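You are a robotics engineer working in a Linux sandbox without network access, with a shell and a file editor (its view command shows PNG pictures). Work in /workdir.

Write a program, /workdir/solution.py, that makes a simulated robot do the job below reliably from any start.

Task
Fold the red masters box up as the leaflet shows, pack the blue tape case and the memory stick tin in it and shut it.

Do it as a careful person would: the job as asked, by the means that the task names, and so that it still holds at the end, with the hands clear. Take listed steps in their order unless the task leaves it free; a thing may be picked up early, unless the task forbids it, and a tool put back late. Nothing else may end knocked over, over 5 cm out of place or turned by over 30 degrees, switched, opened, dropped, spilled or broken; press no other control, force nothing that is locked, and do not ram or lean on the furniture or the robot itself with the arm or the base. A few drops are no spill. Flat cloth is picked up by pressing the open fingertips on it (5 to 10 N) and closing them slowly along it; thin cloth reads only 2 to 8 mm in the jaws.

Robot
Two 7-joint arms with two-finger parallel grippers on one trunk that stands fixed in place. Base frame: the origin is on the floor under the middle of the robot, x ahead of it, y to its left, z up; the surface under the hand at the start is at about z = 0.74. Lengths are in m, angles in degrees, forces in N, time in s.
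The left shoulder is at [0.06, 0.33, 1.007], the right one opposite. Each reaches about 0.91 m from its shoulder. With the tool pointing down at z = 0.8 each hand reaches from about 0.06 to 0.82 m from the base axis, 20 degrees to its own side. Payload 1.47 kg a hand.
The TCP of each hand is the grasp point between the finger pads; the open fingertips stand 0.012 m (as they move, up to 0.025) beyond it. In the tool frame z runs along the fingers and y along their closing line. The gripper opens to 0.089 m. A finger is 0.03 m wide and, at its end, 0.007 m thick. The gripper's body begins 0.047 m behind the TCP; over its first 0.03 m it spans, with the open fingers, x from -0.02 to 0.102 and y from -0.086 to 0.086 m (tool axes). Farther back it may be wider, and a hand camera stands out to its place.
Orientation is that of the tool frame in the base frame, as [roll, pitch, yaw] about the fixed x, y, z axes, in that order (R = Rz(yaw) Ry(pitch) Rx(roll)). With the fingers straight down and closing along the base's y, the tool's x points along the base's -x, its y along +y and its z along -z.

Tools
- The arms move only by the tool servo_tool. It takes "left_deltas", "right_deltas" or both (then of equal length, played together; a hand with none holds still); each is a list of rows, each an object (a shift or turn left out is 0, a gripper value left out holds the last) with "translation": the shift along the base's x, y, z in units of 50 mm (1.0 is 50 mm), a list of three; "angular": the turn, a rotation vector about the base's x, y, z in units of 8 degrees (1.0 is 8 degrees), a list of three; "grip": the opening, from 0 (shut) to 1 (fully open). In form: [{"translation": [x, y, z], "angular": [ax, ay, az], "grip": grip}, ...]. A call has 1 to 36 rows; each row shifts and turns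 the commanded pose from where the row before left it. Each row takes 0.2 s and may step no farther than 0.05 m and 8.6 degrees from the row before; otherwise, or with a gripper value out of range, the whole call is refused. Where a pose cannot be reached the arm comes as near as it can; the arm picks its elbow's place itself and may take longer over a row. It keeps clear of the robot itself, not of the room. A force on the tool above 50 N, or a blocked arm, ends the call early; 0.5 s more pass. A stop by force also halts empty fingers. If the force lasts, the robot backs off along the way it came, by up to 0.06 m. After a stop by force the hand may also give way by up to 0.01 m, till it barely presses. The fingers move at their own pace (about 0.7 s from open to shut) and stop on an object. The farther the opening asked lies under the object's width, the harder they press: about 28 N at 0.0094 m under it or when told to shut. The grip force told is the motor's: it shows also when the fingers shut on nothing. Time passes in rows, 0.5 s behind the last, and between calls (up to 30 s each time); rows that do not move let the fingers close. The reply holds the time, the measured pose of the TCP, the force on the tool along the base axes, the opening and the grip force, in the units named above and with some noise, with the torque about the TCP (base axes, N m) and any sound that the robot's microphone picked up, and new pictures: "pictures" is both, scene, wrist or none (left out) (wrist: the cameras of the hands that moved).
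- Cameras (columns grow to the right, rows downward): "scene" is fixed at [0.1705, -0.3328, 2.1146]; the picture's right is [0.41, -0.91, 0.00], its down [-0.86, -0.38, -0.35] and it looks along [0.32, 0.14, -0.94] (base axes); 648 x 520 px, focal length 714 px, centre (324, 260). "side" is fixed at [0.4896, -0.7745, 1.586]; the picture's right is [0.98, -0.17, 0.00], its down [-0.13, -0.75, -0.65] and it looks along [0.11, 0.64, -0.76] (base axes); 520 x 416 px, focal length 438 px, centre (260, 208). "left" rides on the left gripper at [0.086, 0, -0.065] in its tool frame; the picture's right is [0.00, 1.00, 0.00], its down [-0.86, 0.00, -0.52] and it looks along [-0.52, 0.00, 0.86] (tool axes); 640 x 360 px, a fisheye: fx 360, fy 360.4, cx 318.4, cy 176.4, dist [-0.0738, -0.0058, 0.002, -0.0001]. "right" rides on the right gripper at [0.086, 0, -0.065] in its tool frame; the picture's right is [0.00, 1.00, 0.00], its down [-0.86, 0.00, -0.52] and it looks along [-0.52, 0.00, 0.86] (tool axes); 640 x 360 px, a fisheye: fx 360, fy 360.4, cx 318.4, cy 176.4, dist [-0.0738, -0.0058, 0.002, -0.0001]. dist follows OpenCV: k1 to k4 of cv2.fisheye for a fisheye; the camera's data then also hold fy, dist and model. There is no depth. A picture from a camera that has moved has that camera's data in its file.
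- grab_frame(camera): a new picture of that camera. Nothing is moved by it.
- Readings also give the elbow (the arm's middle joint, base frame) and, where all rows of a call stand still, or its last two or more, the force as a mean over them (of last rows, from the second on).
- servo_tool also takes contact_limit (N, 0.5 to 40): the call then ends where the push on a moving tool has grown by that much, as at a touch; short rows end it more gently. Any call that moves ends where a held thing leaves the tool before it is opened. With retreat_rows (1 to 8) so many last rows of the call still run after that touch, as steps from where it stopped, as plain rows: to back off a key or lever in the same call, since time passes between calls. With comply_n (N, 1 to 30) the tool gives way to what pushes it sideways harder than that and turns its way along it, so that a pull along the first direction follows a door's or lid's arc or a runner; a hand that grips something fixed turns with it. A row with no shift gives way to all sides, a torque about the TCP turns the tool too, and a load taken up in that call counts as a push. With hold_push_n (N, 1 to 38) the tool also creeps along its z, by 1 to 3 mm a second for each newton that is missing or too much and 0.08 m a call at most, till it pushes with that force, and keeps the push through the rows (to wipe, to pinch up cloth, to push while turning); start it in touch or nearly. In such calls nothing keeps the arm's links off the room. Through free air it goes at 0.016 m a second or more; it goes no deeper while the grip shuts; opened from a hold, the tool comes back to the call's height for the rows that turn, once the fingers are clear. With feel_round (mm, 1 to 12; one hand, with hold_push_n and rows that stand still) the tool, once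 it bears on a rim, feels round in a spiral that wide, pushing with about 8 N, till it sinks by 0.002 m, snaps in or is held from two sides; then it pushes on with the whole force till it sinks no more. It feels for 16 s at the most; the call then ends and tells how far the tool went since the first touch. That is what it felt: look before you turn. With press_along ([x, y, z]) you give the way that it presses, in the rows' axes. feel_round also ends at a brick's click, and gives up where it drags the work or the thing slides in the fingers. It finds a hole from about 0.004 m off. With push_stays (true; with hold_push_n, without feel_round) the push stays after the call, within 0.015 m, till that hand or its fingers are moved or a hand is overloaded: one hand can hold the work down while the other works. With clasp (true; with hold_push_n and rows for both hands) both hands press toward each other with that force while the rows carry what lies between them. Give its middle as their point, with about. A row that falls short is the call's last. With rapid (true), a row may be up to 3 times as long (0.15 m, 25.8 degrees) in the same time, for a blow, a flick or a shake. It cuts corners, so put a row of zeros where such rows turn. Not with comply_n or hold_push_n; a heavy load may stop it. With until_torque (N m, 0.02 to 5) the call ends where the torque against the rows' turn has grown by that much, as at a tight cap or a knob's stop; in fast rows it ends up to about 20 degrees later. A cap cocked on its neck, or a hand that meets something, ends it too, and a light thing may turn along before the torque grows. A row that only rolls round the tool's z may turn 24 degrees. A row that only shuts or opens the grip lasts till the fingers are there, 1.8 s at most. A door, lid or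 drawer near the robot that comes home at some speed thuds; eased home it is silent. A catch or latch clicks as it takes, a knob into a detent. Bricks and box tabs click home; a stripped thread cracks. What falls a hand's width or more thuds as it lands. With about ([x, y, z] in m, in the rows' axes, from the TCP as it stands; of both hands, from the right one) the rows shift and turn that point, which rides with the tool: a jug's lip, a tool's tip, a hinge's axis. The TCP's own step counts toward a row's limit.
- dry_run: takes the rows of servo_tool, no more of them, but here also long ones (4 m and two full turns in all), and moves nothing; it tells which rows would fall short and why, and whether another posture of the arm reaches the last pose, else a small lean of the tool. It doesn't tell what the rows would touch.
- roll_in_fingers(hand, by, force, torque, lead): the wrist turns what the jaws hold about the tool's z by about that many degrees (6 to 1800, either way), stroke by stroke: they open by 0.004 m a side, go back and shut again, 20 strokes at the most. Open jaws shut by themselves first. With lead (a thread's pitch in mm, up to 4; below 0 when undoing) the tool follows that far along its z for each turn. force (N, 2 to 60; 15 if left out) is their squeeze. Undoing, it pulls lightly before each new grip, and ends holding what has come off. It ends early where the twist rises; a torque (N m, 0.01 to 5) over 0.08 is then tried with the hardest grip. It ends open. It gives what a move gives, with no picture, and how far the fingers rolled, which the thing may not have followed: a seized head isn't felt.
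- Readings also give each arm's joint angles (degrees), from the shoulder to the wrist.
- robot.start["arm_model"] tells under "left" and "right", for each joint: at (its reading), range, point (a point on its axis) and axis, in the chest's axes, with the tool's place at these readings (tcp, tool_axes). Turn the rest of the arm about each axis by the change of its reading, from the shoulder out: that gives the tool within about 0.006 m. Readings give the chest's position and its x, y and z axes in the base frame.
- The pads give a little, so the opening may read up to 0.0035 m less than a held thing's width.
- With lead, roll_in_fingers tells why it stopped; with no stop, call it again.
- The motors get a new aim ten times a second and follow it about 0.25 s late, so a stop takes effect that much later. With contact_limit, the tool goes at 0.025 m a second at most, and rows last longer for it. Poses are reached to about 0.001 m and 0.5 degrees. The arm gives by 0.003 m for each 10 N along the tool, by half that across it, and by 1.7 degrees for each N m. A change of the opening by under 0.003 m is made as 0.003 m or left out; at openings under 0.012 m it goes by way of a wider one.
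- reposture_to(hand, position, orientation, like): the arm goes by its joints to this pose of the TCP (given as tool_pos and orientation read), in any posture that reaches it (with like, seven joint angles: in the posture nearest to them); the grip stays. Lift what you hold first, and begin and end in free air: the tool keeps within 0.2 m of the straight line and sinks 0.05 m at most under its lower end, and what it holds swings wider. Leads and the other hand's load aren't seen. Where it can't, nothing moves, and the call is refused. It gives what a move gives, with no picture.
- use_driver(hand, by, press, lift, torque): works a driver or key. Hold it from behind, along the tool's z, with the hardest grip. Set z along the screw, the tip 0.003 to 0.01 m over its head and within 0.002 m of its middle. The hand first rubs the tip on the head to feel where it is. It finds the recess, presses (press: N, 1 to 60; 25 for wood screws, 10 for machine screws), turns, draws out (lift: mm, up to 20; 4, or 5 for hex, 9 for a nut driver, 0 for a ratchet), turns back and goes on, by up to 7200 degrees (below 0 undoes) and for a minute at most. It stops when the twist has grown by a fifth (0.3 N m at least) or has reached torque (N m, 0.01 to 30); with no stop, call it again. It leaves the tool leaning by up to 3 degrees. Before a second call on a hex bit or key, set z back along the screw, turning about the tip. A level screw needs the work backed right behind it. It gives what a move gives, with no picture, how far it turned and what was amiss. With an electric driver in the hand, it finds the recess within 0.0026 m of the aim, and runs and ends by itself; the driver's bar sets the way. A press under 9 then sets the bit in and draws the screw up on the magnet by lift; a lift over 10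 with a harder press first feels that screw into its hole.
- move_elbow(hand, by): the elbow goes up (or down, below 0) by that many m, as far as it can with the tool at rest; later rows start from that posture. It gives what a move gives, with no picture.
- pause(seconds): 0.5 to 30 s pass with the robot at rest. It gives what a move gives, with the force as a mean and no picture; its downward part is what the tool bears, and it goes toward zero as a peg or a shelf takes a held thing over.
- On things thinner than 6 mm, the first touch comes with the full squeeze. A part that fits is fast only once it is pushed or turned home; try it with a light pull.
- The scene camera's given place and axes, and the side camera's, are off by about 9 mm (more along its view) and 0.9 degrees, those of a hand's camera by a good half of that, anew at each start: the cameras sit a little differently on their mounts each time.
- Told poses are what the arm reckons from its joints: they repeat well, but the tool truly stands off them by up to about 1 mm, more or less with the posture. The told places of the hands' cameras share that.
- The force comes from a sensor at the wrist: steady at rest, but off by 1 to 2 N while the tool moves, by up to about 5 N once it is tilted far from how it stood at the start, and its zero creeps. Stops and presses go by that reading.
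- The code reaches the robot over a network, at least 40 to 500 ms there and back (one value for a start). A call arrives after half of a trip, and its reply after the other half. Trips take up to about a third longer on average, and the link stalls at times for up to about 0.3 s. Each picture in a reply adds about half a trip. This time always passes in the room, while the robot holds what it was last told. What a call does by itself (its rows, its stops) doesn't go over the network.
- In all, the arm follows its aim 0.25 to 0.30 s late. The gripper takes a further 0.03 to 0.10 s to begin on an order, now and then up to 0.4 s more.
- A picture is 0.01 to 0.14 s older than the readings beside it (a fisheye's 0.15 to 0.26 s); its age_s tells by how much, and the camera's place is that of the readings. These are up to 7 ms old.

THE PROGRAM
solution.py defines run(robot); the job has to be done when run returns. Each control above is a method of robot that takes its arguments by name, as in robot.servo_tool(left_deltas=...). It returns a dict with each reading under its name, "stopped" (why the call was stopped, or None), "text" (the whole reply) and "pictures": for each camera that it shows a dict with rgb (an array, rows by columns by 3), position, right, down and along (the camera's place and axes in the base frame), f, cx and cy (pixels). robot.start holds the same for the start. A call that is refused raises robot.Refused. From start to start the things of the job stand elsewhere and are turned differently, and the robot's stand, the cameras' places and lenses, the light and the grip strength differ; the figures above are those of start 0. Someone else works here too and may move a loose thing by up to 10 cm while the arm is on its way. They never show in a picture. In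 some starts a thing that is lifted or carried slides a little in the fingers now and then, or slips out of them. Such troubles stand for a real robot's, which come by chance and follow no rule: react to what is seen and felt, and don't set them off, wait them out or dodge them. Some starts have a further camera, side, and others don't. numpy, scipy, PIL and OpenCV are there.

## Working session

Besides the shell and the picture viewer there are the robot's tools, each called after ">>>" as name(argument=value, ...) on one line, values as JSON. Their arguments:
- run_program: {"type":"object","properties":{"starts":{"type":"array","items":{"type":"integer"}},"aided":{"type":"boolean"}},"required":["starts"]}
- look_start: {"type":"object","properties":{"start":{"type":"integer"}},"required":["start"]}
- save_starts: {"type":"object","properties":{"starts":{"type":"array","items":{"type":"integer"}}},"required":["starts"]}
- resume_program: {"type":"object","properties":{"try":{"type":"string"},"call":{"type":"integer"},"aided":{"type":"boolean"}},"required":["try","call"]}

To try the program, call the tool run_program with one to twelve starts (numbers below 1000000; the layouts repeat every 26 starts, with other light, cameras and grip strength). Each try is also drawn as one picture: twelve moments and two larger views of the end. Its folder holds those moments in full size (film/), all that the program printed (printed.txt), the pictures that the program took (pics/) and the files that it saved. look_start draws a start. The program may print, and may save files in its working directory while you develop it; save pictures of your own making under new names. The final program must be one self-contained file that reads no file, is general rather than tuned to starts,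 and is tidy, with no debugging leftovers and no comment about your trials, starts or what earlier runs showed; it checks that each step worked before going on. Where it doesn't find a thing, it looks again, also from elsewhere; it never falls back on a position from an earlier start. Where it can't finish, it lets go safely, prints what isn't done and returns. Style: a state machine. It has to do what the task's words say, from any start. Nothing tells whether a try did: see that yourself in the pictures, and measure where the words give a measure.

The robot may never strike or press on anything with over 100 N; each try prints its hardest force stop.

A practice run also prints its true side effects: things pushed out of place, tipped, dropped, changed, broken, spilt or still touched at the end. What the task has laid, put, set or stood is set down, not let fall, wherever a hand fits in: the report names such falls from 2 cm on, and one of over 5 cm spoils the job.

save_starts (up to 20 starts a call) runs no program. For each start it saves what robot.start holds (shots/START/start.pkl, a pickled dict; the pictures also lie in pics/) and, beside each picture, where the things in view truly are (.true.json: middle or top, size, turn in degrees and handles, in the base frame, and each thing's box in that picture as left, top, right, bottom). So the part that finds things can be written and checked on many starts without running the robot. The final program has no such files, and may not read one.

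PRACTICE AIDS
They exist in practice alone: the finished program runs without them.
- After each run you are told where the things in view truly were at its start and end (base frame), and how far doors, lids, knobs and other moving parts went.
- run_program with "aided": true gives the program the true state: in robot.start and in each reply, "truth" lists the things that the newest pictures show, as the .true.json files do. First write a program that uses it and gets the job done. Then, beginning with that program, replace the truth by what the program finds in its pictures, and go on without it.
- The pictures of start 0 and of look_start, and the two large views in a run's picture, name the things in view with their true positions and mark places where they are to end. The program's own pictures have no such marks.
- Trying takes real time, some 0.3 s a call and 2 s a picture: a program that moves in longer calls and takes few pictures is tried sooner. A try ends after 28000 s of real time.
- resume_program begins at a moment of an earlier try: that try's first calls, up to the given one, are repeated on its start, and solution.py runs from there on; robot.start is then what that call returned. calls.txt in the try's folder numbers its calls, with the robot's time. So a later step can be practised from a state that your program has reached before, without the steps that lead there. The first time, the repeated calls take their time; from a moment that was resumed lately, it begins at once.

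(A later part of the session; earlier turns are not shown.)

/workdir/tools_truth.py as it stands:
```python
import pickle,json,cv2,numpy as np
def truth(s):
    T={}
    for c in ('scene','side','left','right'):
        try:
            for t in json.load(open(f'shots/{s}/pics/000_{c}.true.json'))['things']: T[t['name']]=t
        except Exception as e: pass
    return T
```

```bash
cd /workdir; ./B; cp solution.py dev/solution_v_unaided4.py
awk 'length>120' solution.py; grep -n -E "open\(|import |pickle|SPY|truth|print\(" solution.py; grep -n "#" solution.py | cut -c1-140; python3 dev/mock.py 12 | tail -2 | cut -c1-600; wc -l solution.py
```

```text
7:import re
8:from collections import namedtuple
10:import cv2
11:import numpy as np
12:from scipy.optimize import least_squares
13:from scipy.spatial.transform import Rotation
1349:                print(f'letting go: {trouble}')
1364:            print(f'{STATES[state]}: {trouble}')
1370:        print('Not done:', ', '.join(STATES[state:]).replace('_', ' '))
1372:        print('The box is folded, packed and shut.')
81:# ---------------------------------------------------------------- hands
331:# ---------------------------------------------------------------- the box
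407:# ---------------------------------------------------------------- seeing
666:# ---------------------------------------------------------------- folding moves, in the box's frame
937:# ---------------------------------------------------------------- the job
943:FRONT_EAR_AIM, BACK_EAR_AIM = 80, 86  # a back ear that stands out farther wedges the rising back wall
944:EAR_OPEN = -15  # folding a side over bends its ears back
945:EAR_SET = 0.552  # the share of its sweep that an ear keeps
965:FLOOR_STAGES = [{'floor': 0}, {'floor': 18}]  # a thing that falls on the back wall tips the tray up
986:    # looking
1055:    # handling the items
1136:    # handling the box
1222:    # the states
survey 0; tape_away 22; tape_away 34; _tin_away 36; _tin_away 50; irst_side 52; irst_side 77; ight_side 84; ight_side 118; left_side 125; ight_ears 125; ight_ears 153; left_ears 162; left_ears 189; old_front 198; old_front 248; old_front 264; back_wall 270; back_wall 280; _and_flap 282; _and_flap 349; pack_tape 353; pack_tape 368; pack_tin 374; pack_tin 387; shut_lid 391; shut_lid 410; The box is folded, packed and shut.
{'box': (510, -29, 90), 'tape': (476, -19, -89), 'tin': (552, -21, -269)}
1372 solution.py
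```

>>> run_program(starts=[139,140,141,142,143,144,145,146,147,148,150,151])

```text
start 139: the program ran to its end; ended at 1108 s after 439 calls; force stops 0; side effects: none; picture: runs/104_start139/film.png
truly, at the start (base frame, m): red masters box middle [0.532, -0.059, 0.741], turned -95.0 degrees; blue tape case middle [0.522, 0.158, 0.748], turned -91.0 degrees; red masters box inside top [0.534, -0.059, 0.743], turned -95.0 degrees; memory stick tin middle [0.501, -0.302, 0.748], turned -87.0 degrees; red masters box left front ear middle [0.45, 0.059, 0.741], turned to 0.0 degrees (shut 90.0, open 0.0); red masters box right front ear middle [0.431, -0.161, 0.741], turned to 0.0 degrees (shut 90.0, open 0.0); red masters box left side middle [0.541, 0.051, 0.741], turned to 0.0 degrees (shut 90.0, open 0.0); red masters box right side middle [0.523, -0.169, 0.741], turned to 0.0 degrees (shut 90.0, open 0.0); red masters box front wall middle [0.442, -0.051, 0.741], turned to -0.0 degrees (shut 90.0, open 0.0); red masters box wall top middle [0.419, -0.05, 0.741], turned to 0.0 degrees (shut 90.0, open 0.0); red masters box inner wall middle [0.397, -0.048, 0.741], turned to 0.0 degrees (shut 90.0, open 0.0); red masters box right back ear middle [0.612, -0.177, 0.741], turned to 0.0 degrees (shut 90.0, open 0.0); red masters box left back ear middle [0.631, 0.043, 0.741], turned to 0.0 degrees (shut 90.0, open 0.0); red masters box back wall middle [0.622, -0.067, 0.741], turned to 0.0 degrees (shut 90.0, open 0.0); red masters box right lid wing middle [0.702, -0.175, 0.741], turned to 0.0 degrees (shut 90.0, open 0.0); red masters box left lid wing middle [0.719, 0.027, 0.741], turned to 0.0 degrees (shut 90.0, open 0.0)
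truly, at the end (base frame, m): red masters box middle [0.519, -0.023, 0.741], turned -1.0 degrees; blue tape case middle [0.485, -0.013, 0.751], turned -90.0 degrees; red masters box inside top [0.519, -0.021, 0.743], turned -1.0 degrees; memory stick tin middle [0.56, -0.015, 0.751], turned -91.0 degrees; red masters box left front ear middle [0.45, -0.091, 0.761], turned to 89.5 degrees (shut 90.0, open 0.0)
truly, parts that move: red masters box left front ear turns from 90 (shut) to 0 (open) degrees: 0 at the start, -36.9 to 144.9 on the way, 89.5 at the end; red masters box right front ear turns from 90 (shut) to 0 (open) degrees: 0 at the start, -27.9 to 143.1 on the way, 89.5 at the end; red masters box left side turns from 90 (shut) to 0 (open) degrees: 0 at the start, 0 to 148.5 on the way, 89.5 at the end; red masters box right side turns from 90 (shut) to 0 (open) degrees: 0 at the start, 0 to 146.1 on the way, 89.4 at the end; red masters box front wall turns from 90 (shut) to 0 (open) degrees: -0 at the start, -0 to 90.6 on the way, 89.2 at the end; red masters box wall top turns from 90 (shut) to 0 (open) degrees: 0 at the start, 0 to 100.6 on the way, 91.6 at the end; red masters box inner wall turns from 90 (shut) to 0 (open) degrees: 0 at the start, -0.3 to 108.2 on the way, 87.3 at the end; red masters box right back ear turns from 90 (shut) to 0 (open) degrees: 0 at the start, -27.9 to 155.2 on the way, 89.2 at the end
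The box is folded, packed and shut.

start 140: the program ran to its end; ended at 1300 s after 441 calls; force stops 0; side effects: none; picture: runs/104_start140/film.png
truly, at the start (base frame, m): red masters box middle [0.633, -0.098, 0.741], turned 114.0 degrees; blue tape case middle [0.489, 0.121, 0.748], turned -85.0 degrees; red masters box inside top [0.631, -0.098, 0.743], turned 114.0 degrees; memory stick tin middle [0.541, -0.359, 0.748], turned -83.0 degrees; red masters box left lid wing middle [0.512, -0.264, 0.741], turned to 0.0 degrees (shut 90.0, open 0.0); red masters box right back ear middle [0.505, -0.035, 0.741], turned to 0.0 degrees (shut 90.0, open 0.0); red masters box right side middle [0.587, 0.003, 0.741], turned to 0.0 degrees (shut 90.0, open 0.0); red masters box right lid wing middle [0.428, -0.08, 0.741], turned to 0.0 degrees (shut 90.0, open 0.0); red masters box lid flap middle [0.399, -0.204, 0.741], turned to 0.0 degrees (shut 90.0, open 0.0); red masters box left back ear middle [0.597, -0.235, 0.741], turned to 0.0 degrees (shut 90.0, open 0.0); red masters box lid middle [0.472, -0.171, 0.741], turned to 0.0 degrees (shut 90.0, open 0.0); red masters box right front ear middle [0.671, 0.041, 0.741], turned to 0.0 degrees (shut 90.0, open 0.0); red masters box back wall middle [0.55, -0.135, 0.741], turned to 0.0 degrees (shut 90.0, open 0.0); red masters box left side middle [0.679, -0.198, 0.741], turned to 0.0 degrees (shut 90.0, open 0.0); red masters box front wall middle [0.715, -0.06, 0.741], turned to -0.0 degrees (shut 90.0, open 0.0); red masters box wall top middle [0.736, -0.051, 0.741], turned to 0.0 degrees (shut 90.0, open 0.0)
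truly, at the end (base frame, m): red masters box middle [0.514, -0.025, 0.741], turned 1.0 degrees; blue tape case middle [0.48, -0.015, 0.751], turned -89.0 degrees; red masters box inside top [0.514, -0.023, 0.743], turned 1.0 degrees; memory stick tin middle [0.555, -0.016, 0.751], turned -89.0 degrees; red masters box left front ear middle [0.447, -0.095, 0.76], turned to 89.5 degrees (shut 90.0, open 0.0)
truly, parts that move: red masters box left lid wing turns from 90 (shut) to 0 (open) degrees: 0 at the start, 0 to 159.4 on the way, 94.3 at the end; red masters box right back ear turns from 90 (shut) to 0 (open) degrees: 0 at the start, -42.7 to 152.6 on the way, 89.3 at the end; red masters box right side turns from 90 (shut) to 0 (open) degrees: 0 at the start, 0 to 149.9 on the way, 90.5 at the end; red masters box right lid wing turns from 90 (shut) to 0 (open) degrees: 0 at the start, 0 to 159.2 on the way, 94.3 at the end; red masters box lid flap turns from 90 (shut) to 0 (open) degrees: 0 at the start, 0 to 126.1 on the way, 83.4 at the end; red masters box left back ear turns from 90 (shut) to 0 (open) degrees: 0 at the start, -42 to 154.4 on the way, 89.3 at the end; red masters box lid turns from 90 (shut) to 0 (open) degrees: 0 at the start, 0 to 95.9 on the way, 95.9 at the end; red masters box right front ear turns from 90 (shut) to 0 (open) degrees: 0 at the start, -42.8 to 146.6 on the way, 89.5 at the end
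The box is folded, packed and shut.

start 141: the program ran to its end; ended at 1195 s after 475 calls; force stops 0; side effects: none; picture: runs/104_start141/film.png
truly, at the start (base frame, m): red masters box middle [0.513, 0.043, 0.741], turned -83.0 degrees; blue tape case middle [0.49, 0.216, 0.748], turned -89.0 degrees; red masters box inside top [0.515, 0.043, 0.743], turned -83.0 degrees; memory stick tin middle [0.422, -0.181, 0.748], turned 2.0 degrees; red masters box left front ear middle [0.409, 0.142, 0.741], turned to 0.0 degrees (shut 90.0, open 0.0); red masters box right front ear middle [0.435, -0.077, 0.741], turned to 0.0 degrees (shut 90.0, open 0.0); red masters box left side middle [0.5, 0.153, 0.741], turned to 0.0 degrees (shut 90.0, open 0.0); red masters box right side middle [0.526, -0.067, 0.741], turned to 0.0 degrees (shut 90.0, open 0.0); red masters box front wall middle [0.423, 0.032, 0.741], turned to -0.0 degrees (shut 90.0, open 0.0); red masters box wall top middle [0.401, 0.03, 0.741], turned to 0.0 degrees (shut 90.0, open 0.0); red masters box left back ear middle [0.59, 0.163, 0.741], turned to 0.0 degrees (shut 90.0, open 0.0); red masters box inner wall middle [0.379, 0.027, 0.741], turned to 0.0 degrees (shut 90.0, open 0.0); red masters box right back ear middle [0.616, -0.056, 0.741], turned to 0.0 degrees (shut 90.0, open 0.0); red masters box back wall middle [0.604, 0.054, 0.741], turned to 0.0 degrees (shut 90.0, open 0.0); red masters box left lid wing middle [0.679, 0.164, 0.741], turned to 0.0 degrees (shut 90.0, open 0.0); red masters box right lid wing middle [0.703, -0.036, 0.741], turned to 0.0 degrees (shut 90.0, open 0.0)
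truly, at the end (base frame, m): red masters box middle [0.521, -0.021, 0.741], turned -1.0 degrees; blue tape case middle [0.481, -0.009, 0.751], turned -91.0 degrees; red masters box inside top [0.521, -0.019, 0.743], turned -1.0 degrees; memory stick tin middle [0.557, -0.016, 0.751], turned -91.0 degrees
truly, parts that move: red masters box left front ear turns from 90 (shut) to 0 (open) degrees: 0 at the start, -27.9 to 139.7 on the way, 89.5 at the end; red masters box right front ear turns from 90 (shut) to 0 (open) degrees: 0 at the start, -27.9 to 135.9 on the way, 89.5 at the end; red masters box left side turns from 90 (shut) to 0 (open) degrees: 0 at the start, 0 to 146.3 on the way, 89.3 at the end; red masters box right side turns from 90 (shut) to 0 (open) degrees: 0 at the start, 0 to 146.4 on the way, 89.3 at the end; red masters box front wall turns from 90 (shut) to 0 (open) degrees: -0 at the start, -0 to 90.7 on the way, 89.2 at the end; red masters box wall top turns from 90 (shut) to 0 (open) degrees: 0 at the start, 0 to 101.1 on the way, 91.1 at the end; red masters box left back ear turns from 90 (shut) to 0 (open) degrees: 0 at the start, -27.9 to 155.1 on the way, 89.2 at the end; red masters box inner wall turns from 90 (shut) to 0 (open) degrees: 0 at the start, -0.9 to 108 on the way, 87.8 at the end
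pack_tin: the right hand does not hold its load
The box is folded, packed and shut.

start 142: the program ran to its end; ended at 1156 s after 449 calls; force stops 0; side effects: none; picture: runs/104_start142/film.png
truly, at the start (base frame, m): red masters box middle [0.571, 0.0, 0.741], turned -69.0 degrees; blue tape case middle [0.472, 0.216, 0.748], turned -92.0 degrees; red masters box inside top [0.573, 0.001, 0.743], turned -69.0 degrees; memory stick tin middle [0.512, -0.231, 0.748], turned -163.0 degrees; red masters box left side middle [0.531, 0.103, 0.741], turned to 0.0 degrees (shut 90.0, open 0.0); red masters box left back ear middle [0.616, 0.135, 0.741], turned to 0.0 degrees (shut 90.0, open 0.0); red masters box left front ear middle [0.446, 0.07, 0.741], turned to 0.0 degrees (shut 90.0, open 0.0); red masters box right front ear middle [0.525, -0.136, 0.741], turned to 0.0 degrees (shut 90.0, open 0.0); red masters box inner wall middle [0.445, -0.048, 0.741], turned to 0.0 degrees (shut 90.0, open 0.0); red masters box wall top middle [0.465, -0.04, 0.741], turned to 0.0 degrees (shut 90.0, open 0.0); red masters box front wall middle [0.486, -0.032, 0.741], turned to -0.0 degrees (shut 90.0, open 0.0); red masters box left lid wing middle [0.702, 0.158, 0.741], turned to 0.0 degrees (shut 90.0, open 0.0); red masters box right side middle [0.611, -0.103, 0.741], turned to 0.0 degrees (shut 90.0, open 0.0); red masters box back wall middle [0.656, 0.033, 0.741], turned to 0.0 degrees (shut 90.0, open 0.0); red masters box lid middle [0.736, 0.063, 0.741], turned to 0.0 degrees (shut 90.0, open 0.0); red masters box right back ear middle [0.695, -0.071, 0.741], turned to 0.0 degrees (shut 90.0, open 0.0)
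truly, at the end (base frame, m): red masters box middle [0.52, -0.023, 0.741], turned 0.0 degrees; blue tape case middle [0.484, -0.014, 0.751], turned -90.0 degrees; red masters box inside top [0.52, -0.021, 0.743], turned 0.0 degrees; memory stick tin middle [0.561, -0.013, 0.751], turned 90.0 degrees; red masters box left front ear middle [0.452, -0.091, 0.761], turned to 89.5 degrees (shut 90.0, open 0.0)
truly, parts that move: red masters box left side turns from 90 (shut) to 0 (open) degrees: 0 at the start, 0 to 145 on the way, 89.1 at the end; red masters box left back ear turns from 90 (shut) to 0 (open) degrees: 0 at the start, -25.6 to 154.5 on the way, 89.2 at the end; red masters box left front ear turns from 90 (shut) to 0 (open) degrees: 0 at the start, -25.6 to 137.8 on the way, 89.5 at the end; red masters box right front ear turns from 90 (shut) to 0 (open) degrees: 0 at the start, -27.9 to 143.3 on the way, 89.5 at the end; red masters box inner wall turns from 90 (shut) to 0 (open) degrees: 0 at the start, -1.1 to 108.8 on the way, 88.8 at the end; red masters box wall top turns from 90 (shut) to 0 (open) degrees: 0 at the start, 0 to 100 on the way, 90.2 at the end; red masters box front wall turns from 90 (shut) to 0 (open) degrees: -0 at the start, -0 to 91.5 on the way, 89.2 at the end; red masters box left lid wing turns from 90 (shut) to 0 (open) degrees: 0 at the start, 0 to 156.8 on the way, 90.2 at the end
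The box is folded, packed and shut.

start 143: the program ran to its end; ended at 1102 s after 451 calls; force stops 0; side effects: none; picture: runs/104_start143/film.png
truly, at the start (base frame, m): red masters box middle [0.518, 0.163, 0.741], turned -70.0 degrees; blue tape case middle [0.427, 0.361, 0.748], turned -92.0 degrees; red masters box inside top [0.519, 0.164, 0.743], turned -70.0 degrees; memory stick tin middle [0.498, -0.091, 0.748], turned -7.0 degrees; red masters box right front ear middle [0.47, 0.028, 0.741], turned to 0.0 degrees (shut 90.0, open 0.0); red masters box left side middle [0.48, 0.267, 0.741], turned to 0.0 degrees (shut 90.0, open 0.0); red masters box left back ear middle [0.564, 0.298, 0.741], turned to 0.0 degrees (shut 90.0, open 0.0); red masters box right side middle [0.556, 0.059, 0.741], turned to 0.0 degrees (shut 90.0, open 0.0); red masters box left front ear middle [0.394, 0.235, 0.741], turned to 0.0 degrees (shut 90.0, open 0.0); red masters box left lid wing middle [0.651, 0.32, 0.741], turned to 0.0 degrees (shut 90.0, open 0.0); red masters box right back ear middle [0.64, 0.091, 0.741], turned to 0.0 degrees (shut 90.0, open 0.0); red masters box front wall middle [0.433, 0.132, 0.741], turned to -0.0 degrees (shut 90.0, open 0.0); red masters box wall top middle [0.412, 0.124, 0.741], turned to 0.0 degrees (shut 90.0, open 0.0); red masters box inner wall middle [0.391, 0.117, 0.741], turned to 0.0 degrees (shut 90.0, open 0.0); red masters box back wall middle [0.603, 0.195, 0.741], turned to 0.0 degrees (shut 90.0, open 0.0); red masters box lid middle [0.683, 0.224, 0.741], turned to 0.0 degrees (shut 90.0, open 0.0)
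truly, at the end (base frame, m): red masters box middle [0.517, -0.024, 0.741], turned 0.0 degrees; blue tape case middle [0.479, -0.013, 0.751], turned -91.0 degrees; red masters box inside top [0.517, -0.022, 0.743], turned 0.0 degrees; memory stick tin middle [0.556, -0.014, 0.751], turned -89.0 degrees; rubber stamp middle [0.45, -0.8, 0.899], turned -90.0 degrees; red masters box left front ear middle [0.449, -0.092, 0.761], turned to 89.5 degrees (shut 90.0, open 0.0)
truly, parts that move: red masters box right front ear turns from 90 (shut) to 0 (open) degrees: 0 at the start, -27.9 to 145.1 on the way, 89.5 at the end; red masters box left side turns from 90 (shut) to 0 (open) degrees: 0 at the start, 0 to 146.6 on the way, 89.1 at the end; red masters box left back ear turns from 90 (shut) to 0 (open) degrees: 0 at the start, -28.5 to 153 on the way, 89.2 at the end; red masters box right side turns from 90 (shut) to 0 (open) degrees: 0 at the start, 0 to 146.4 on the way, 89.1 at the end; red masters box left front ear turns from 90 (shut) to 0 (open) degrees: 0 at the start, -28.6 to 137 on the way, 89.5 at the end; red masters box left lid wing turns from 90 (shut) to 0 (open) degrees: 0 at the start, 0 to 157.1 on the way, 90.6 at the end; red masters box right back ear turns from 90 (shut) to 0 (open) degrees: 0 at the start, -27.9 to 153.5 on the way, 89.2 at the end; red masters box front wall turns from 90 (shut) to 0 (open) degrees: -0 at the start, -0 to 90.7 on the way, 89.2 at the end
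The box is folded, packed and shut.

start 144: the program ran to its end; ended at 1183 s after 453 calls; force stops 0; side effects: none; picture: runs/104_start144/film.png
truly, at the start (base frame, m): red masters box middle [0.565, -0.07, 0.741], turned -107.0 degrees; blue tape case middle [0.506, 0.198, 0.748], turned -97.0 degrees; red masters box inside top [0.567, -0.07, 0.743], turned -107.0 degrees; memory stick tin middle [0.495, -0.296, 0.748], turned -94.0 degrees; red masters box left front ear middle [0.511, 0.063, 0.741], turned to 0.0 degrees (shut 90.0, open 0.0); red masters box right side middle [0.532, -0.175, 0.741], turned to 0.0 degrees (shut 90.0, open 0.0); red masters box inner wall middle [0.436, -0.029, 0.741], turned to 0.0 degrees (shut 90.0, open 0.0); red masters box right back ear middle [0.618, -0.202, 0.741], turned to 0.0 degrees (shut 90.0, open 0.0); red masters box wall top middle [0.457, -0.036, 0.741], turned to 0.0 degrees (shut 90.0, open 0.0); red masters box right front ear middle [0.445, -0.148, 0.741], turned to 0.0 degrees (shut 90.0, open 0.0); red masters box front wall middle [0.478, -0.043, 0.741], turned to -0.0 degrees (shut 90.0, open 0.0); red masters box left side middle [0.598, 0.036, 0.741], turned to 0.0 degrees (shut 90.0, open 0.0); red masters box right lid wing middle [0.706, -0.22, 0.741], turned to 0.0 degrees (shut 90.0, open 0.0); box leaflet middle [0.769, -0.47, 0.873], turned -83.0 degrees; red masters box back wall middle [0.652, -0.097, 0.741], turned to 0.0 degrees (shut 90.0, open 0.0); red masters box left back ear middle [0.684, 0.009, 0.741], turned to 0.0 degrees (shut 90.0, open 0.0)
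truly, at the end (base frame, m): red masters box middle [0.52, -0.027, 0.741], turned -1.0 degrees; blue tape case middle [0.483, -0.015, 0.751], turned -92.0 degrees; red masters box inside top [0.52, -0.025, 0.743], turned -1.0 degrees; memory stick tin middle [0.56, -0.018, 0.751], turned -92.0 degrees; red masters box left front ear middle [0.45, -0.093, 0.761], turned to 89.5 degrees (shut 90.0, open 0.0)
truly, parts that move: red masters box left front ear turns from 90 (shut) to 0 (open) degrees: 0 at the start, -24.6 to 144.2 on the way, 89.5 at the end; red masters box right side turns from 90 (shut) to 0 (open) degrees: 0 at the start, 0 to 151.2 on the way, 90.4 at the end; red masters box inner wall turns from 90 (shut) to 0 (open) degrees: 0 at the start, -1.3 to 108.1 on the way, 87.1 at the end; red masters box right back ear turns from 90 (shut) to 0 (open) degrees: 0 at the start, -47.5 to 155.7 on the way, 89.3 at the end; red masters box wall top turns from 90 (shut) to 0 (open) degrees: 0 at the start, 0 to 99.6 on the way, 91.9 at the end; red masters box right front ear turns from 90 (shut) to 0 (open) degrees: 0 at the start, -47.5 to 137.7 on the way, 89.5 at the end; red masters box front wall turns from 90 (shut) to 0 (open) degrees: -0 at the start, -0 to 90.7 on the way, 89.2 at the end; red masters box left side turns from 90 (shut) to 0 (open) degrees: 0 at the start, 0 to 144.7 on the way, 89.4 at the end
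The box is folded, packed and shut.

start 145: the program ran to its end; ended at 1212 s after 450 calls; force stops 0; side effects: none; picture: runs/104_start145/film.png
truly, at the start (base frame, m): red masters box middle [0.563, 0.002, 0.741], turned -112.0 degrees; blue tape case middle [0.535, 0.215, 0.748], turned -91.0 degrees; red masters box inside top [0.565, 0.002, 0.743], turned -112.0 degrees; memory stick tin middle [0.478, -0.183, 0.748], turned 25.0 degrees; red masters box left front ear middle [0.521, 0.139, 0.741], turned to 0.0 degrees (shut 90.0, open 0.0); red masters box inner wall middle [0.438, 0.054, 0.741], turned to 0.0 degrees (shut 90.0, open 0.0); red masters box wall top middle [0.459, 0.045, 0.741], turned to 0.0 degrees (shut 90.0, open 0.0); red masters box front wall middle [0.479, 0.037, 0.741], turned to -0.0 degrees (shut 90.0, open 0.0); red masters box right front ear middle [0.436, -0.065, 0.741], turned to 0.0 degrees (shut 90.0, open 0.0); red masters box right side middle [0.521, -0.1, 0.741], turned to 0.0 degrees (shut 90.0, open 0.0); red masters box left side middle [0.605, 0.105, 0.741], turned to 0.0 degrees (shut 90.0, open 0.0); red masters box right back ear middle [0.604, -0.134, 0.741], turned to 0.0 degrees (shut 90.0, open 0.0); red masters box left back ear middle [0.688, 0.07, 0.741], turned to 0.0 degrees (shut 90.0, open 0.0); red masters box back wall middle [0.647, -0.032, 0.741], turned to 0.0 degrees (shut 90.0, open 0.0); red masters box right lid wing middle [0.69, -0.159, 0.741], turned to 0.0 degrees (shut 90.0, open 0.0); red masters box lid middle [0.726, -0.065, 0.741], turned to 0.0 degrees (shut 90.0, open 0.0)
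truly, at the end (base frame, m): red masters box middle [0.522, -0.024, 0.741], turned 0.0 degrees; blue tape case middle [0.488, -0.017, 0.751], turned -90.0 degrees; red masters box inside top [0.522, -0.022, 0.743], turned 0.0 degrees; memory stick tin middle [0.562, -0.014, 0.751], turned -89.0 degrees; red masters box left front ear middle [0.454, -0.092, 0.76], turned to 89.5 degrees (shut 90.0, open 0.0)
truly, parts that move: red masters box left front ear turns from 90 (shut) to 0 (open) degrees: 0 at the start, -45.1 to 141.6 on the way, 89.5 at the end; red masters box inner wall turns from 90 (shut) to 0 (open) degrees: 0 at the start, -1.4 to 108.2 on the way, 86.6 at the end; red masters box wall top turns from 90 (shut) to 0 (open) degrees: 0 at the start, 0 to 101.2 on the way, 92.3 at the end; red masters box front wall turns from 90 (shut) to 0 (open) degrees: -0 at the start, -0 to 90.7 on the way, 89.2 at the end; red masters box right front ear turns from 90 (shut) to 0 (open) degrees: 0 at the start, -27.9 to 142 on the way, 89.5 at the end; red masters box right side turns from 90 (shut) to 0 (open) degrees: 0 at the start, 0 to 146.4 on the way, 89.5 at the end; red masters box left side turns from 90 (shut) to 0 (open) degrees: 0 at the start, 0 to 150.5 on the way, 90.1 at the end; red masters box right back ear turns from 90 (shut) to 0 (open) degrees: 0 at the start, -27.9 to 152.5 on the way, 89.2 at the end
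The box is folded, packed and shut.

start 146: the program ran to its end; ended at 1259 s after 501 calls; force stops 0; side effects: none; picture: runs/104_start146/film.png
truly, at the start (base frame, m): red masters box middle [0.577, 0.027, 0.741], turned -95.0 degrees; blue tape case middle [0.51, 0.281, 0.748], turned -85.0 degrees; red masters box inside top [0.579, 0.027, 0.743], turned -95.0 degrees; memory stick tin middle [0.53, -0.184, 0.748], turned -98.0 degrees; red masters box right front ear middle [0.476, -0.075, 0.741], turned to 0.0 degrees (shut 90.0, open 0.0); red masters box right side middle [0.567, -0.083, 0.741], turned to 0.0 degrees (shut 90.0, open 0.0); red masters box wall top middle [0.465, 0.037, 0.741], turned to 0.0 degrees (shut 90.0, open 0.0); red masters box inner wall middle [0.443, 0.039, 0.741], turned to 0.0 degrees (shut 90.0, open 0.0); red masters box front wall middle [0.487, 0.035, 0.741], turned to -0.0 degrees (shut 90.0, open 0.0); red masters box left front ear middle [0.496, 0.145, 0.741], turned to 0.0 degrees (shut 90.0, open 0.0); red masters box right back ear middle [0.657, -0.091, 0.741], turned to 0.0 degrees (shut 90.0, open 0.0); red masters box back wall middle [0.668, 0.019, 0.741], turned to 0.0 degrees (shut 90.0, open 0.0); red masters box left side middle [0.587, 0.137, 0.741], turned to 0.0 degrees (shut 90.0, open 0.0); red masters box right lid wing middle [0.746, -0.09, 0.741], turned to 0.0 degrees (shut 90.0, open 0.0); red masters box lid middle [0.753, 0.011, 0.741], turned to 0.0 degrees (shut 90.0, open 0.0); red masters box left back ear middle [0.677, 0.129, 0.741], turned to 0.0 degrees (shut 90.0, open 0.0)
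truly, at the end (base frame, m): red masters box middle [0.511, -0.026, 0.741], turned 1.0 degrees; blue tape case middle [0.476, -0.019, 0.751], turned -89.0 degrees; red masters box inside top [0.511, -0.025, 0.743], turned 1.0 degrees; memory stick tin middle [0.552, -0.016, 0.751], turned -88.0 degrees; red masters box left front ear middle [0.444, -0.096, 0.761], turned to 89.5 degrees (shut 90.0, open 0.0)
truly, parts that move: red masters box right front ear turns from 90 (shut) to 0 (open) degrees: 0 at the start, -23.6 to 146.8 on the way, 89.5 at the end; red masters box right side turns from 90 (shut) to 0 (open) degrees: 0 at the start, 0 to 144.4 on the way, 89.3 at the end; red masters box wall top turns from 90 (shut) to 0 (open) degrees: 0 at the start, 0 to 99.3 on the way, 89.6 at the end; red masters box inner wall turns from 90 (shut) to 0 (open) degrees: 0 at the start, 0 to 108.4 on the way, 89.3 at the end; red masters box front wall turns from 90 (shut) to 0 (open) degrees: -0 at the start, -0 to 90.7 on the way, 89.2 at the end; red masters box left front ear turns from 90 (shut) to 0 (open) degrees: 0 at the start, -27.9 to 139 on the way, 89.5 at the end; red masters box right back ear turns from 90 (shut) to 0 (open) degrees: 0 at the start, -23.6 to 155 on the way, 89.3 at the end; red masters box back wall turns from 90 (shut) to 0 (open) degrees: 0 at the start, -0.3 to 90.7 on the way, 86.8 at the end
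fold_wings_and_flap: the edge slipped off the pad
The box is folded, packed and shut.

start 147: the program ran to its end; ended at 1299 s after 456 calls; force stops 0; side effects: none; picture: runs/104_start147/film.png
truly, at the start (base frame, m): red masters box middle [0.521, 0.025, 0.741], turned -79.0 degrees; blue tape case middle [0.449, 0.196, 0.748], turned -87.0 degrees; red masters box inside top [0.523, 0.025, 0.743], turned -79.0 degrees; memory stick tin middle [0.457, -0.346, 0.748], turned -84.0 degrees; red masters box right front ear middle [0.452, -0.101, 0.741], turned to 0.0 degrees (shut 90.0, open 0.0); red masters box right side middle [0.542, -0.084, 0.741], turned to 0.0 degrees (shut 90.0, open 0.0); red masters box left front ear middle [0.41, 0.116, 0.741], turned to 0.0 degrees (shut 90.0, open 0.0); red masters box left side middle [0.5, 0.134, 0.741], turned to 0.0 degrees (shut 90.0, open 0.0); red masters box inner wall middle [0.388, -0.001, 0.741], turned to 0.0 degrees (shut 90.0, open 0.0); red masters box wall top middle [0.41, 0.003, 0.741], turned to 0.0 degrees (shut 90.0, open 0.0); red masters box front wall middle [0.432, 0.008, 0.741], turned to -0.0 degrees (shut 90.0, open 0.0); red masters box left back ear middle [0.588, 0.151, 0.741], turned to 0.0 degrees (shut 90.0, open 0.0); red masters box right back ear middle [0.63, -0.066, 0.741], turned to 0.0 degrees (shut 90.0, open 0.0); red masters box back wall middle [0.61, 0.042, 0.741], turned to 0.0 degrees (shut 90.0, open 0.0); red masters box left lid wing middle [0.677, 0.159, 0.741], turned to 0.0 degrees (shut 90.0, open 0.0)
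truly, at the end (base frame, m): red masters box middle [0.52, -0.028, 0.741], turned -1.0 degrees; blue tape case middle [0.485, -0.016, 0.751], turned -91.0 degrees; red masters box inside top [0.52, -0.026, 0.743], turned -1.0 degrees; memory stick tin middle [0.56, -0.022, 0.751], turned -92.0 degrees; red masters box left front ear middle [0.451, -0.094, 0.76], turned to 89.5 degrees (shut 90.0, open 0.0)
truly, parts that move: red masters box right front ear turns from 90 (shut) to 0 (open) degrees: 0 at the start, -31.1 to 141.9 on the way, 89.5 at the end; red masters box right side turns from 90 (shut) to 0 (open) degrees: 0 at the start, 0 to 147.2 on the way, 90.1 at the end; red masters box left front ear turns from 90 (shut) to 0 (open) degrees: 0 at the start, -27.9 to 140.8 on the way, 89.5 at the end; red masters box left side turns from 90 (shut) to 0 (open) degrees: 0 at the start, 0 to 146.3 on the way, 90 at the end; red masters box inner wall turns from 90 (shut) to 0 (open) degrees: 0 at the start, -1.2 to 108.6 on the way, 85.9 at the end; red masters box wall top turns from 90 (shut) to 0 (open) degrees: 0 at the start, 0 to 101.3 on the way, 93 at the end; red masters box front wall turns from 90 (shut) to 0 (open) degrees: -0 at the start, -0 to 91 on the way, 89.2 at the end; red masters box left back ear turns from 90 (shut) to 0 (open) degrees: 0 at the start, -27.9 to 154.9 on the way, 89.3 at the end
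clear_tape_away: the left hand does not hold its load
The box is folded, packed and shut.

start 148: the program ran to its end; ended at 1233 s after 499 calls; force stops 0; side effects: none; picture: runs/104_start148/film.png
truly, at the start (base frame, m): red masters box middle [0.546, 0.042, 0.741], turned -95.0 degrees; blue tape case middle [0.494, 0.263, 0.748], turned -93.0 degrees; red masters box inside top [0.548, 0.042, 0.743], turned -95.0 degrees; memory stick tin middle [0.523, -0.217, 0.748], turned -87.0 degrees; red masters box left front ear middle [0.464, 0.159, 0.741], turned to 0.0 degrees (shut 90.0, open 0.0); red masters box left side middle [0.555, 0.152, 0.741], turned to 0.0 degrees (shut 90.0, open 0.0); red masters box inner wall middle [0.411, 0.053, 0.741], turned to 0.0 degrees (shut 90.0, open 0.0); red masters box wall top middle [0.433, 0.051, 0.741], turned to 0.0 degrees (shut 90.0, open 0.0); red masters box right front ear middle [0.445, -0.061, 0.741], turned to 0.0 degrees (shut 90.0, open 0.0); red masters box front wall middle [0.455, 0.049, 0.741], turned to -0.0 degrees (shut 90.0, open 0.0); red masters box right side middle [0.537, -0.069, 0.741], turned to 0.0 degrees (shut 90.0, open 0.0); red masters box left back ear middle [0.645, 0.144, 0.741], turned to 0.0 degrees (shut 90.0, open 0.0); red masters box right back ear middle [0.626, -0.076, 0.741], turned to 0.0 degrees (shut 90.0, open 0.0); red masters box back wall middle [0.636, 0.034, 0.741], turned to 0.0 degrees (shut 90.0, open 0.0)
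truly, at the end (base frame, m): red masters box middle [0.521, -0.022, 0.741], turned -1.0 degrees; blue tape case middle [0.483, -0.011, 0.751], turned -91.0 degrees; red masters box inside top [0.521, -0.02, 0.743], turned -1.0 degrees; memory stick tin middle [0.559, -0.017, 0.751], turned -91.0 degrees
truly, parts that move: red masters box left front ear turns from 90 (shut) to 0 (open) degrees: 0 at the start, -33.5 to 141.7 on the way, 89.5 at the end; red masters box left side turns from 90 (shut) to 0 (open) degrees: 0 at the start, 0 to 147.7 on the way, 89.3 at the end; red masters box inner wall turns from 90 (shut) to 0 (open) degrees: 0 at the start, -1 to 108.4 on the way, 87.9 at the end; red masters box wall top turns from 90 (shut) to 0 (open) degrees: 0 at the start, 0 to 100.9 on the way, 91 at the end; red masters box right front ear turns from 90 (shut) to 0 (open) degrees: 0 at the start, -28.5 to 136.5 on the way, 89.5 at the end; red masters box front wall turns from 90 (shut) to 0 (open) degrees: -0 at the start, -0 to 90.7 on the way, 89.2 at the end; red masters box right side turns from 90 (shut) to 0 (open) degrees: 0 at the start, 0 to 146.5 on the way, 89.3 at the end; red masters box left back ear turns from 90 (shut) to 0 (open) degrees: 0 at the start, -33.4 to 152.5 on the way, 89.2 at the end
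pack_tin: the right hand does not hold its load
The box is folded, packed and shut.

start 150: the program ran to its end; ended at 1165 s after 448 calls; force stops 0; side effects: none; picture: runs/104_start150/film.png
truly, at the start (base frame, m): red masters box middle [0.585, 0.059, 0.741], turned -93.0 degrees; blue tape case middle [0.432, 0.218, 0.748], turned -84.0 degrees; red masters box inside top [0.587, 0.059, 0.743], turned -93.0 degrees; memory stick tin middle [0.433, -0.183, 0.748], turned 43.0 degrees; red masters box right side middle [0.578, -0.051, 0.741], turned to 0.0 degrees (shut 90.0, open 0.0); red masters box left front ear middle [0.5, 0.175, 0.741], turned to 0.0 degrees (shut 90.0, open 0.0); red masters box right back ear middle [0.668, -0.056, 0.741], turned to 0.0 degrees (shut 90.0, open 0.0); red masters box right front ear middle [0.487, -0.045, 0.741], turned to 0.0 degrees (shut 90.0, open 0.0); red masters box left side middle [0.592, 0.17, 0.741], turned to 0.0 degrees (shut 90.0, open 0.0); red masters box inner wall middle [0.45, 0.068, 0.741], turned to 0.0 degrees (shut 90.0, open 0.0); red masters box wall top middle [0.472, 0.066, 0.741], turned to 0.0 degrees (shut 90.0, open 0.0); box leaflet middle [0.802, -0.397, 0.873], turned -79.0 degrees; red masters box front wall middle [0.494, 0.065, 0.741], turned to -0.0 degrees (shut 90.0, open 0.0); red masters box right lid wing middle [0.757, -0.052, 0.741], turned to 0.0 degrees (shut 90.0, open 0.0); red masters box left back ear middle [0.682, 0.164, 0.741], turned to 0.0 degrees (shut 90.0, open 0.0); red masters box back wall middle [0.676, 0.054, 0.741], turned to 0.0 degrees (shut 90.0, open 0.0)
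truly, at the end (base frame, m): red masters box middle [0.519, -0.024, 0.741], turned 0.0 degrees; blue tape case middle [0.488, -0.016, 0.751], turned -89.0 degrees; red masters box inside top [0.519, -0.023, 0.743], turned 0.0 degrees; memory stick tin middle [0.563, -0.014, 0.751], turned 90.0 degrees; red masters box left front ear middle [0.451, -0.092, 0.761], turned to 89.5 degrees (shut 90.0, open 0.0)
truly, parts that move: red masters box right side turns from 90 (shut) to 0 (open) degrees: 0 at the start, 0 to 146.8 on the way, 89.2 at the end; red masters box left front ear turns from 90 (shut) to 0 (open) degrees: 0 at the start, -31.5 to 139.4 on the way, 89.5 at the end; red masters box right back ear turns from 90 (shut) to 0 (open) degrees: 0 at the start, -29.4 to 154.3 on the way, 89.2 at the end; red masters box right front ear turns from 90 (shut) to 0 (open) degrees: 0 at the start, -29.5 to 148.9 on the way, 89.5 at the end; red masters box left side turns from 90 (shut) to 0 (open) degrees: 0 at the start, 0 to 147.2 on the way, 89.2 at the end; red masters box inner wall turns from 90 (shut) to 0 (open) degrees: 0 at the start, 0 to 108.7 on the way, 88.7 at the end; red masters box wall top turns from 90 (shut) to 0 (open) degrees: 0 at the start, 0 to 98 on the way, 90.2 at the end; red masters box front wall turns from 90 (shut) to 0 (open) degrees: -0 at the start, -0 to 90.6 on the way, 89.2 at the end
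The box is folded, packed and shut.

start 151: the program ran to its end; ended at 1133 s after 450 calls; force stops 0; side effects: none; picture: runs/104_start151/film.png
truly, at the start (base frame, m): red masters box middle [0.58, 0.074, 0.741], turned -79.0 degrees; blue tape case middle [0.492, 0.266, 0.748], turned -90.0 degrees; red masters box inside top [0.582, 0.074, 0.743], turned -79.0 degrees; memory stick tin middle [0.497, -0.182, 0.748], turned 18.0 degrees; red masters box right front ear middle [0.511, -0.052, 0.741], turned to 0.0 degrees (shut 90.0, open 0.0); red masters box left front ear middle [0.469, 0.165, 0.741], turned to 0.0 degrees (shut 90.0, open 0.0); red masters box inner wall middle [0.447, 0.049, 0.741], turned to 0.0 degrees (shut 90.0, open 0.0); red masters box right side middle [0.601, -0.035, 0.741], turned to 0.0 degrees (shut 90.0, open 0.0); red masters box left side middle [0.559, 0.183, 0.741], turned to 0.0 degrees (shut 90.0, open 0.0); red masters box wall top middle [0.469, 0.053, 0.741], turned to 0.0 degrees (shut 90.0, open 0.0); red masters box front wall middle [0.491, 0.057, 0.741], turned to -0.0 degrees (shut 90.0, open 0.0); red masters box left back ear middle [0.648, 0.199, 0.741], turned to 0.0 degrees (shut 90.0, open 0.0); red masters box right back ear middle [0.689, -0.017, 0.741], turned to 0.0 degrees (shut 90.0, open 0.0); red masters box left lid wing middle [0.737, 0.207, 0.741], turned to 0.0 degrees (shut 90.0, open 0.0); red masters box back wall middle [0.669, 0.091, 0.741], turned to 0.0 degrees (shut 90.0, open 0.0); red masters box lid middle [0.753, 0.107, 0.741], turned to 0.0 degrees (shut 90.0, open 0.0)
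truly, at the end (base frame, m): red masters box middle [0.52, -0.021, 0.741], turned 0.0 degrees; blue tape case middle [0.487, -0.011, 0.751], turned -91.0 degrees; red masters box inside top [0.52, -0.019, 0.743], turned 0.0 degrees; memory stick tin middle [0.563, -0.013, 0.751], turned -91.0 degrees
truly, parts that move: red masters box right front ear turns from 90 (shut) to 0 (open) degrees: 0 at the start, -47.2 to 142.4 on the way, 89.5 at the end; red masters box left front ear turns from 90 (shut) to 0 (open) degrees: 0 at the start, -45 to 146.2 on the way, 89.5 at the end; red masters box inner wall turns from 90 (shut) to 0 (open) degrees: 0 at the start, -1 to 108.4 on the way, 86.8 at the end; red masters box right side turns from 90 (shut) to 0 (open) degrees: 0 at the start, 0 to 151.1 on the way, 90.6 at the end; red masters box left side turns from 90 (shut) to 0 (open) degrees: 0 at the start, 0 to 150.5 on the way, 90.3 at the end; red masters box wall top turns from 90 (shut) to 0 (open) degrees: 0 at the start, 0 to 100.2 on the way, 92.2 at the end; red masters box front wall turns from 90 (shut) to 0 (open) degrees: -0 at the start, -0 to 90.7 on the way, 89.2 at the end; red masters box left back ear turns from 90 (shut) to 0 (open) degrees: 0 at the start, -45 to 153.7 on the way, 89.3 at the end
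The box is folded, packed and shut.
```

```bash
cd /workdir; diff solution.py runs/104_start139/solution.py && echo same_as_run; python3 - <<'E'
import cv2,numpy as np,glob
ims=[]
for d in sorted(glob.glob('runs/104_start*')):
    a=cv2.resize(cv2.imread(sorted(glob.glob(d+'/pics/*_left.png'))[-1])[20:300,150:500],(280,224))
    b=cv2.resize(cv2.imread(d+'/film.png')[600:1000,70:570],(280,224))
    im=np.hstack([a,b]); cv2.putText(im,d[-3:],(5,22),0,0.7,(0,255,255),2); ims.append(im)
cv2.imwrite('/tmp/m.png',np.vstack([np.hstack(ims[i:i+3]) for i in (0,3,6,9)]))
E
```

```text
same_as_run
```

View /tmp/m.png

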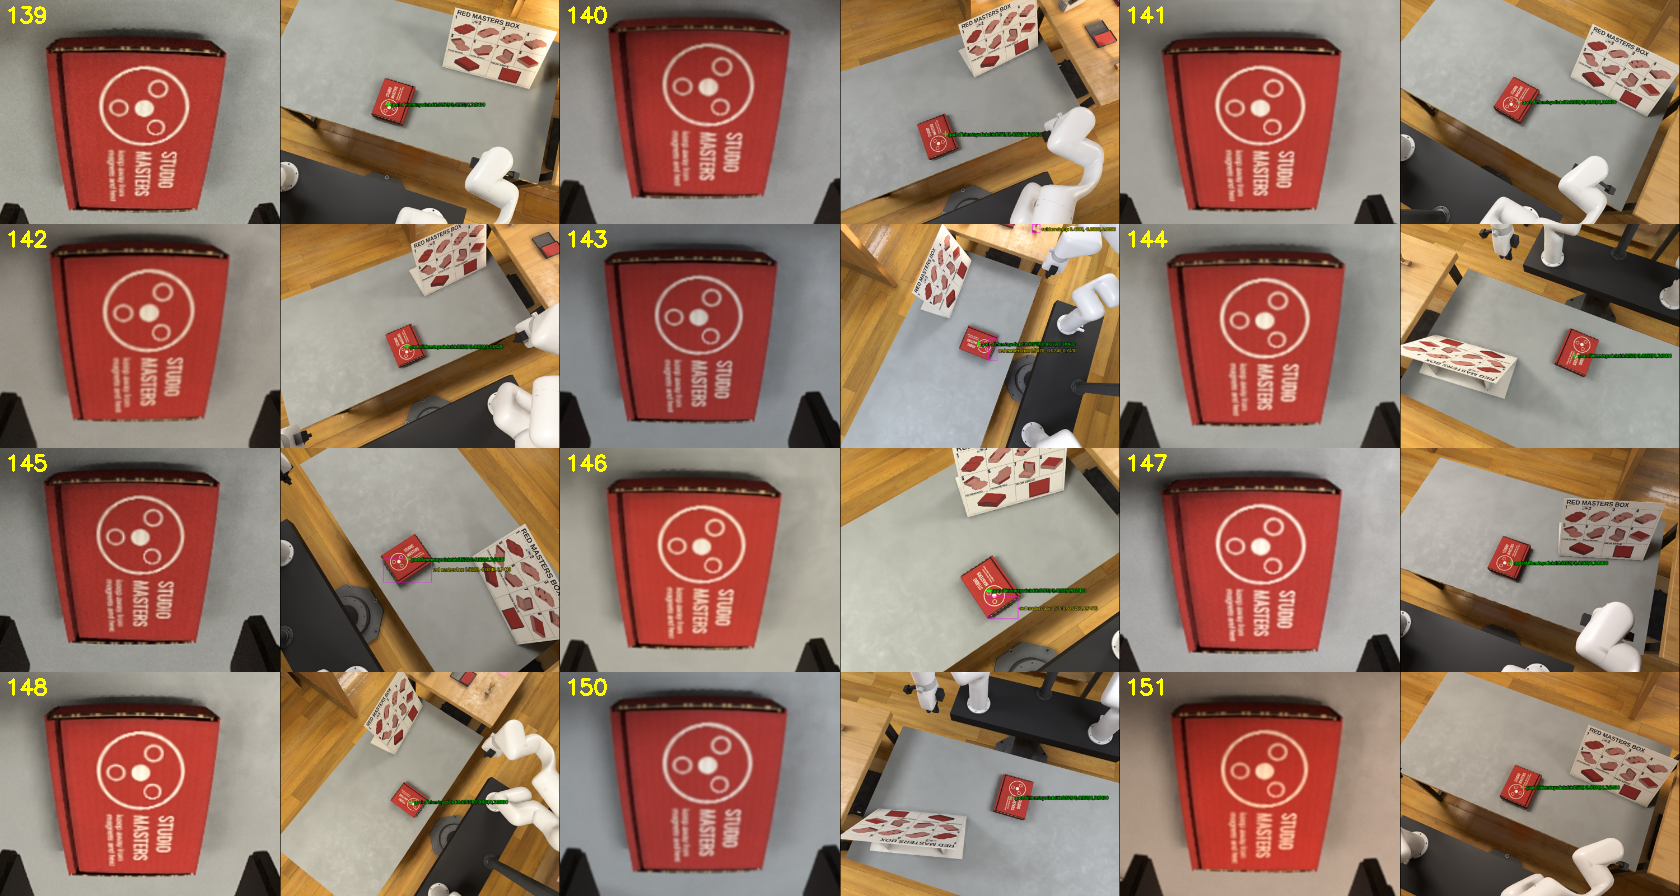

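```bash
cd /workdir && wc -l solution.py && cmp solution.py dev/solution_v_unaided4.py && echo "same as the tried version" && python3 -m py_compile solution.py && echo compiles && echo "--- file access / truth / debug:" && grep -nE "open\(|imread|imwrite|np\.load|np\.save|pickle|truth|\.true|DEBUG|debug" solution.py; echo "--- comments mentioning trials:"; grep -niE "#.*(start [0-9]|trial|earlier run|batch|try [0-9])" solution.py; echo "--- head:"; sed -n 1,40p solution.py; echo "--- tail:"; tail -60 solution.py
```

```text
1372 solution.py
same as the tried version
compiles
--- file access / truth / debug:
--- comments mentioning trials:
--- head:
"""Fold the masters box, pack the tape case and the tin in it, and shut it.

Lengths are in mm, angles in degrees and forces in N; z = 0 is the table top.
The box frame has its origin in the middle of the box's floor, x toward the lid
and y toward its left side.
"""
import re
from collections import namedtuple

import cv2
import numpy as np
from scipy.optimize import least_squares
from scipy.spatial.transform import Rotation

TABLE_HEIGHT = 740.0
FULL_OPENING = 88.9


class StepFailed(Exception):
    """A step did not have its effect; it may be tried again."""


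def sin(angle):
    return np.sin(np.radians(angle))


def cos(angle):
    return np.cos(np.radians(angle))


def wrap(angle, middle=0.0):
    return (angle - middle + 180) % 360 - 180 + middle


def either_way(angle, wanted):
    """This direction or the opposite one, whichever is nearer to the wanted one."""
    return angle + 180 * round((wanted - angle) / 180)


def turn_z(angle):
--- tail:
            worker.travel(box, beyond_lid, 70)
            try:
                self.fold_panel(worker, box, name, -90 if name == 'flap' else 0, 0)
            except StepFailed:
                self.wing_places.reverse()
                raise
            worker.travel(box, beyond_lid, 70)
        worker.park()
        holder.rise()

    def pack_tape(self):
        return self.pack(self.tape, 36)

    def pack_tin(self):
        return self.pack(self.tin, -40)

    def shut_lid(self):
        self.measure_box(self.right, ['back', 'lid'], [LID_STAGES], least=0.6)
        if 'lid' in self.pressed:
            self.right.park()
            view = self.view_from(self.left, self.box, 0, 60, 190, 90)
            frame, angles, _, share = fit_box([view], self.box, {**self.angles, **SHUT})
            if share > 0.6 and stray_red(view, frame, angles) < 0.015:
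                return True
        self.pressed.add('lid')
        self.angles.update(AJAR)
        raise_lid(self.left, self.right, self.box)
        tuck_lid(self.left, self.right, self.box)

    def let_go(self, height=110):
        """Set down what is held and take both hands away, the one that holds the box down last."""
        for hand in sorted(self.hands.values(), key=lambda hand: hand.holding):
            try:
                hand.set_down()
                hand.park(height)
            except (StepFailed, self.robot.Refused) as trouble:
                print(f'letting go: {trouble}')


STATES = ('survey', 'clear_tape_away', 'clear_tin_away', 'fold_first_side', 'fold_right_side', 'fold_left_side',
          'fold_right_ears', 'fold_left_ears', 'fold_front', 'fold_back_wall', 'fold_wings_and_flap',
          'pack_tape', 'pack_tin', 'shut_lid')
MOST_VISITS = 8


def run(robot):
    job, state, visits = Job(robot), 0, 0
    while state < len(STATES) and visits < MOST_VISITS:
        try:
            done = getattr(job, STATES[state])()
        except (StepFailed, robot.Refused) as trouble:
            print(f'{STATES[state]}: {trouble}')
            job.let_go(190)
            done = False
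        state, visits = (state + 1, 0) if done else (state, visits + 1)
    job.let_go(190)
    if state < len(STATES):
        print('Not done:', ', '.join(STATES[state:]).replace('_', ' '))
    else:
        print('The box is folded, packed and shut.')
```

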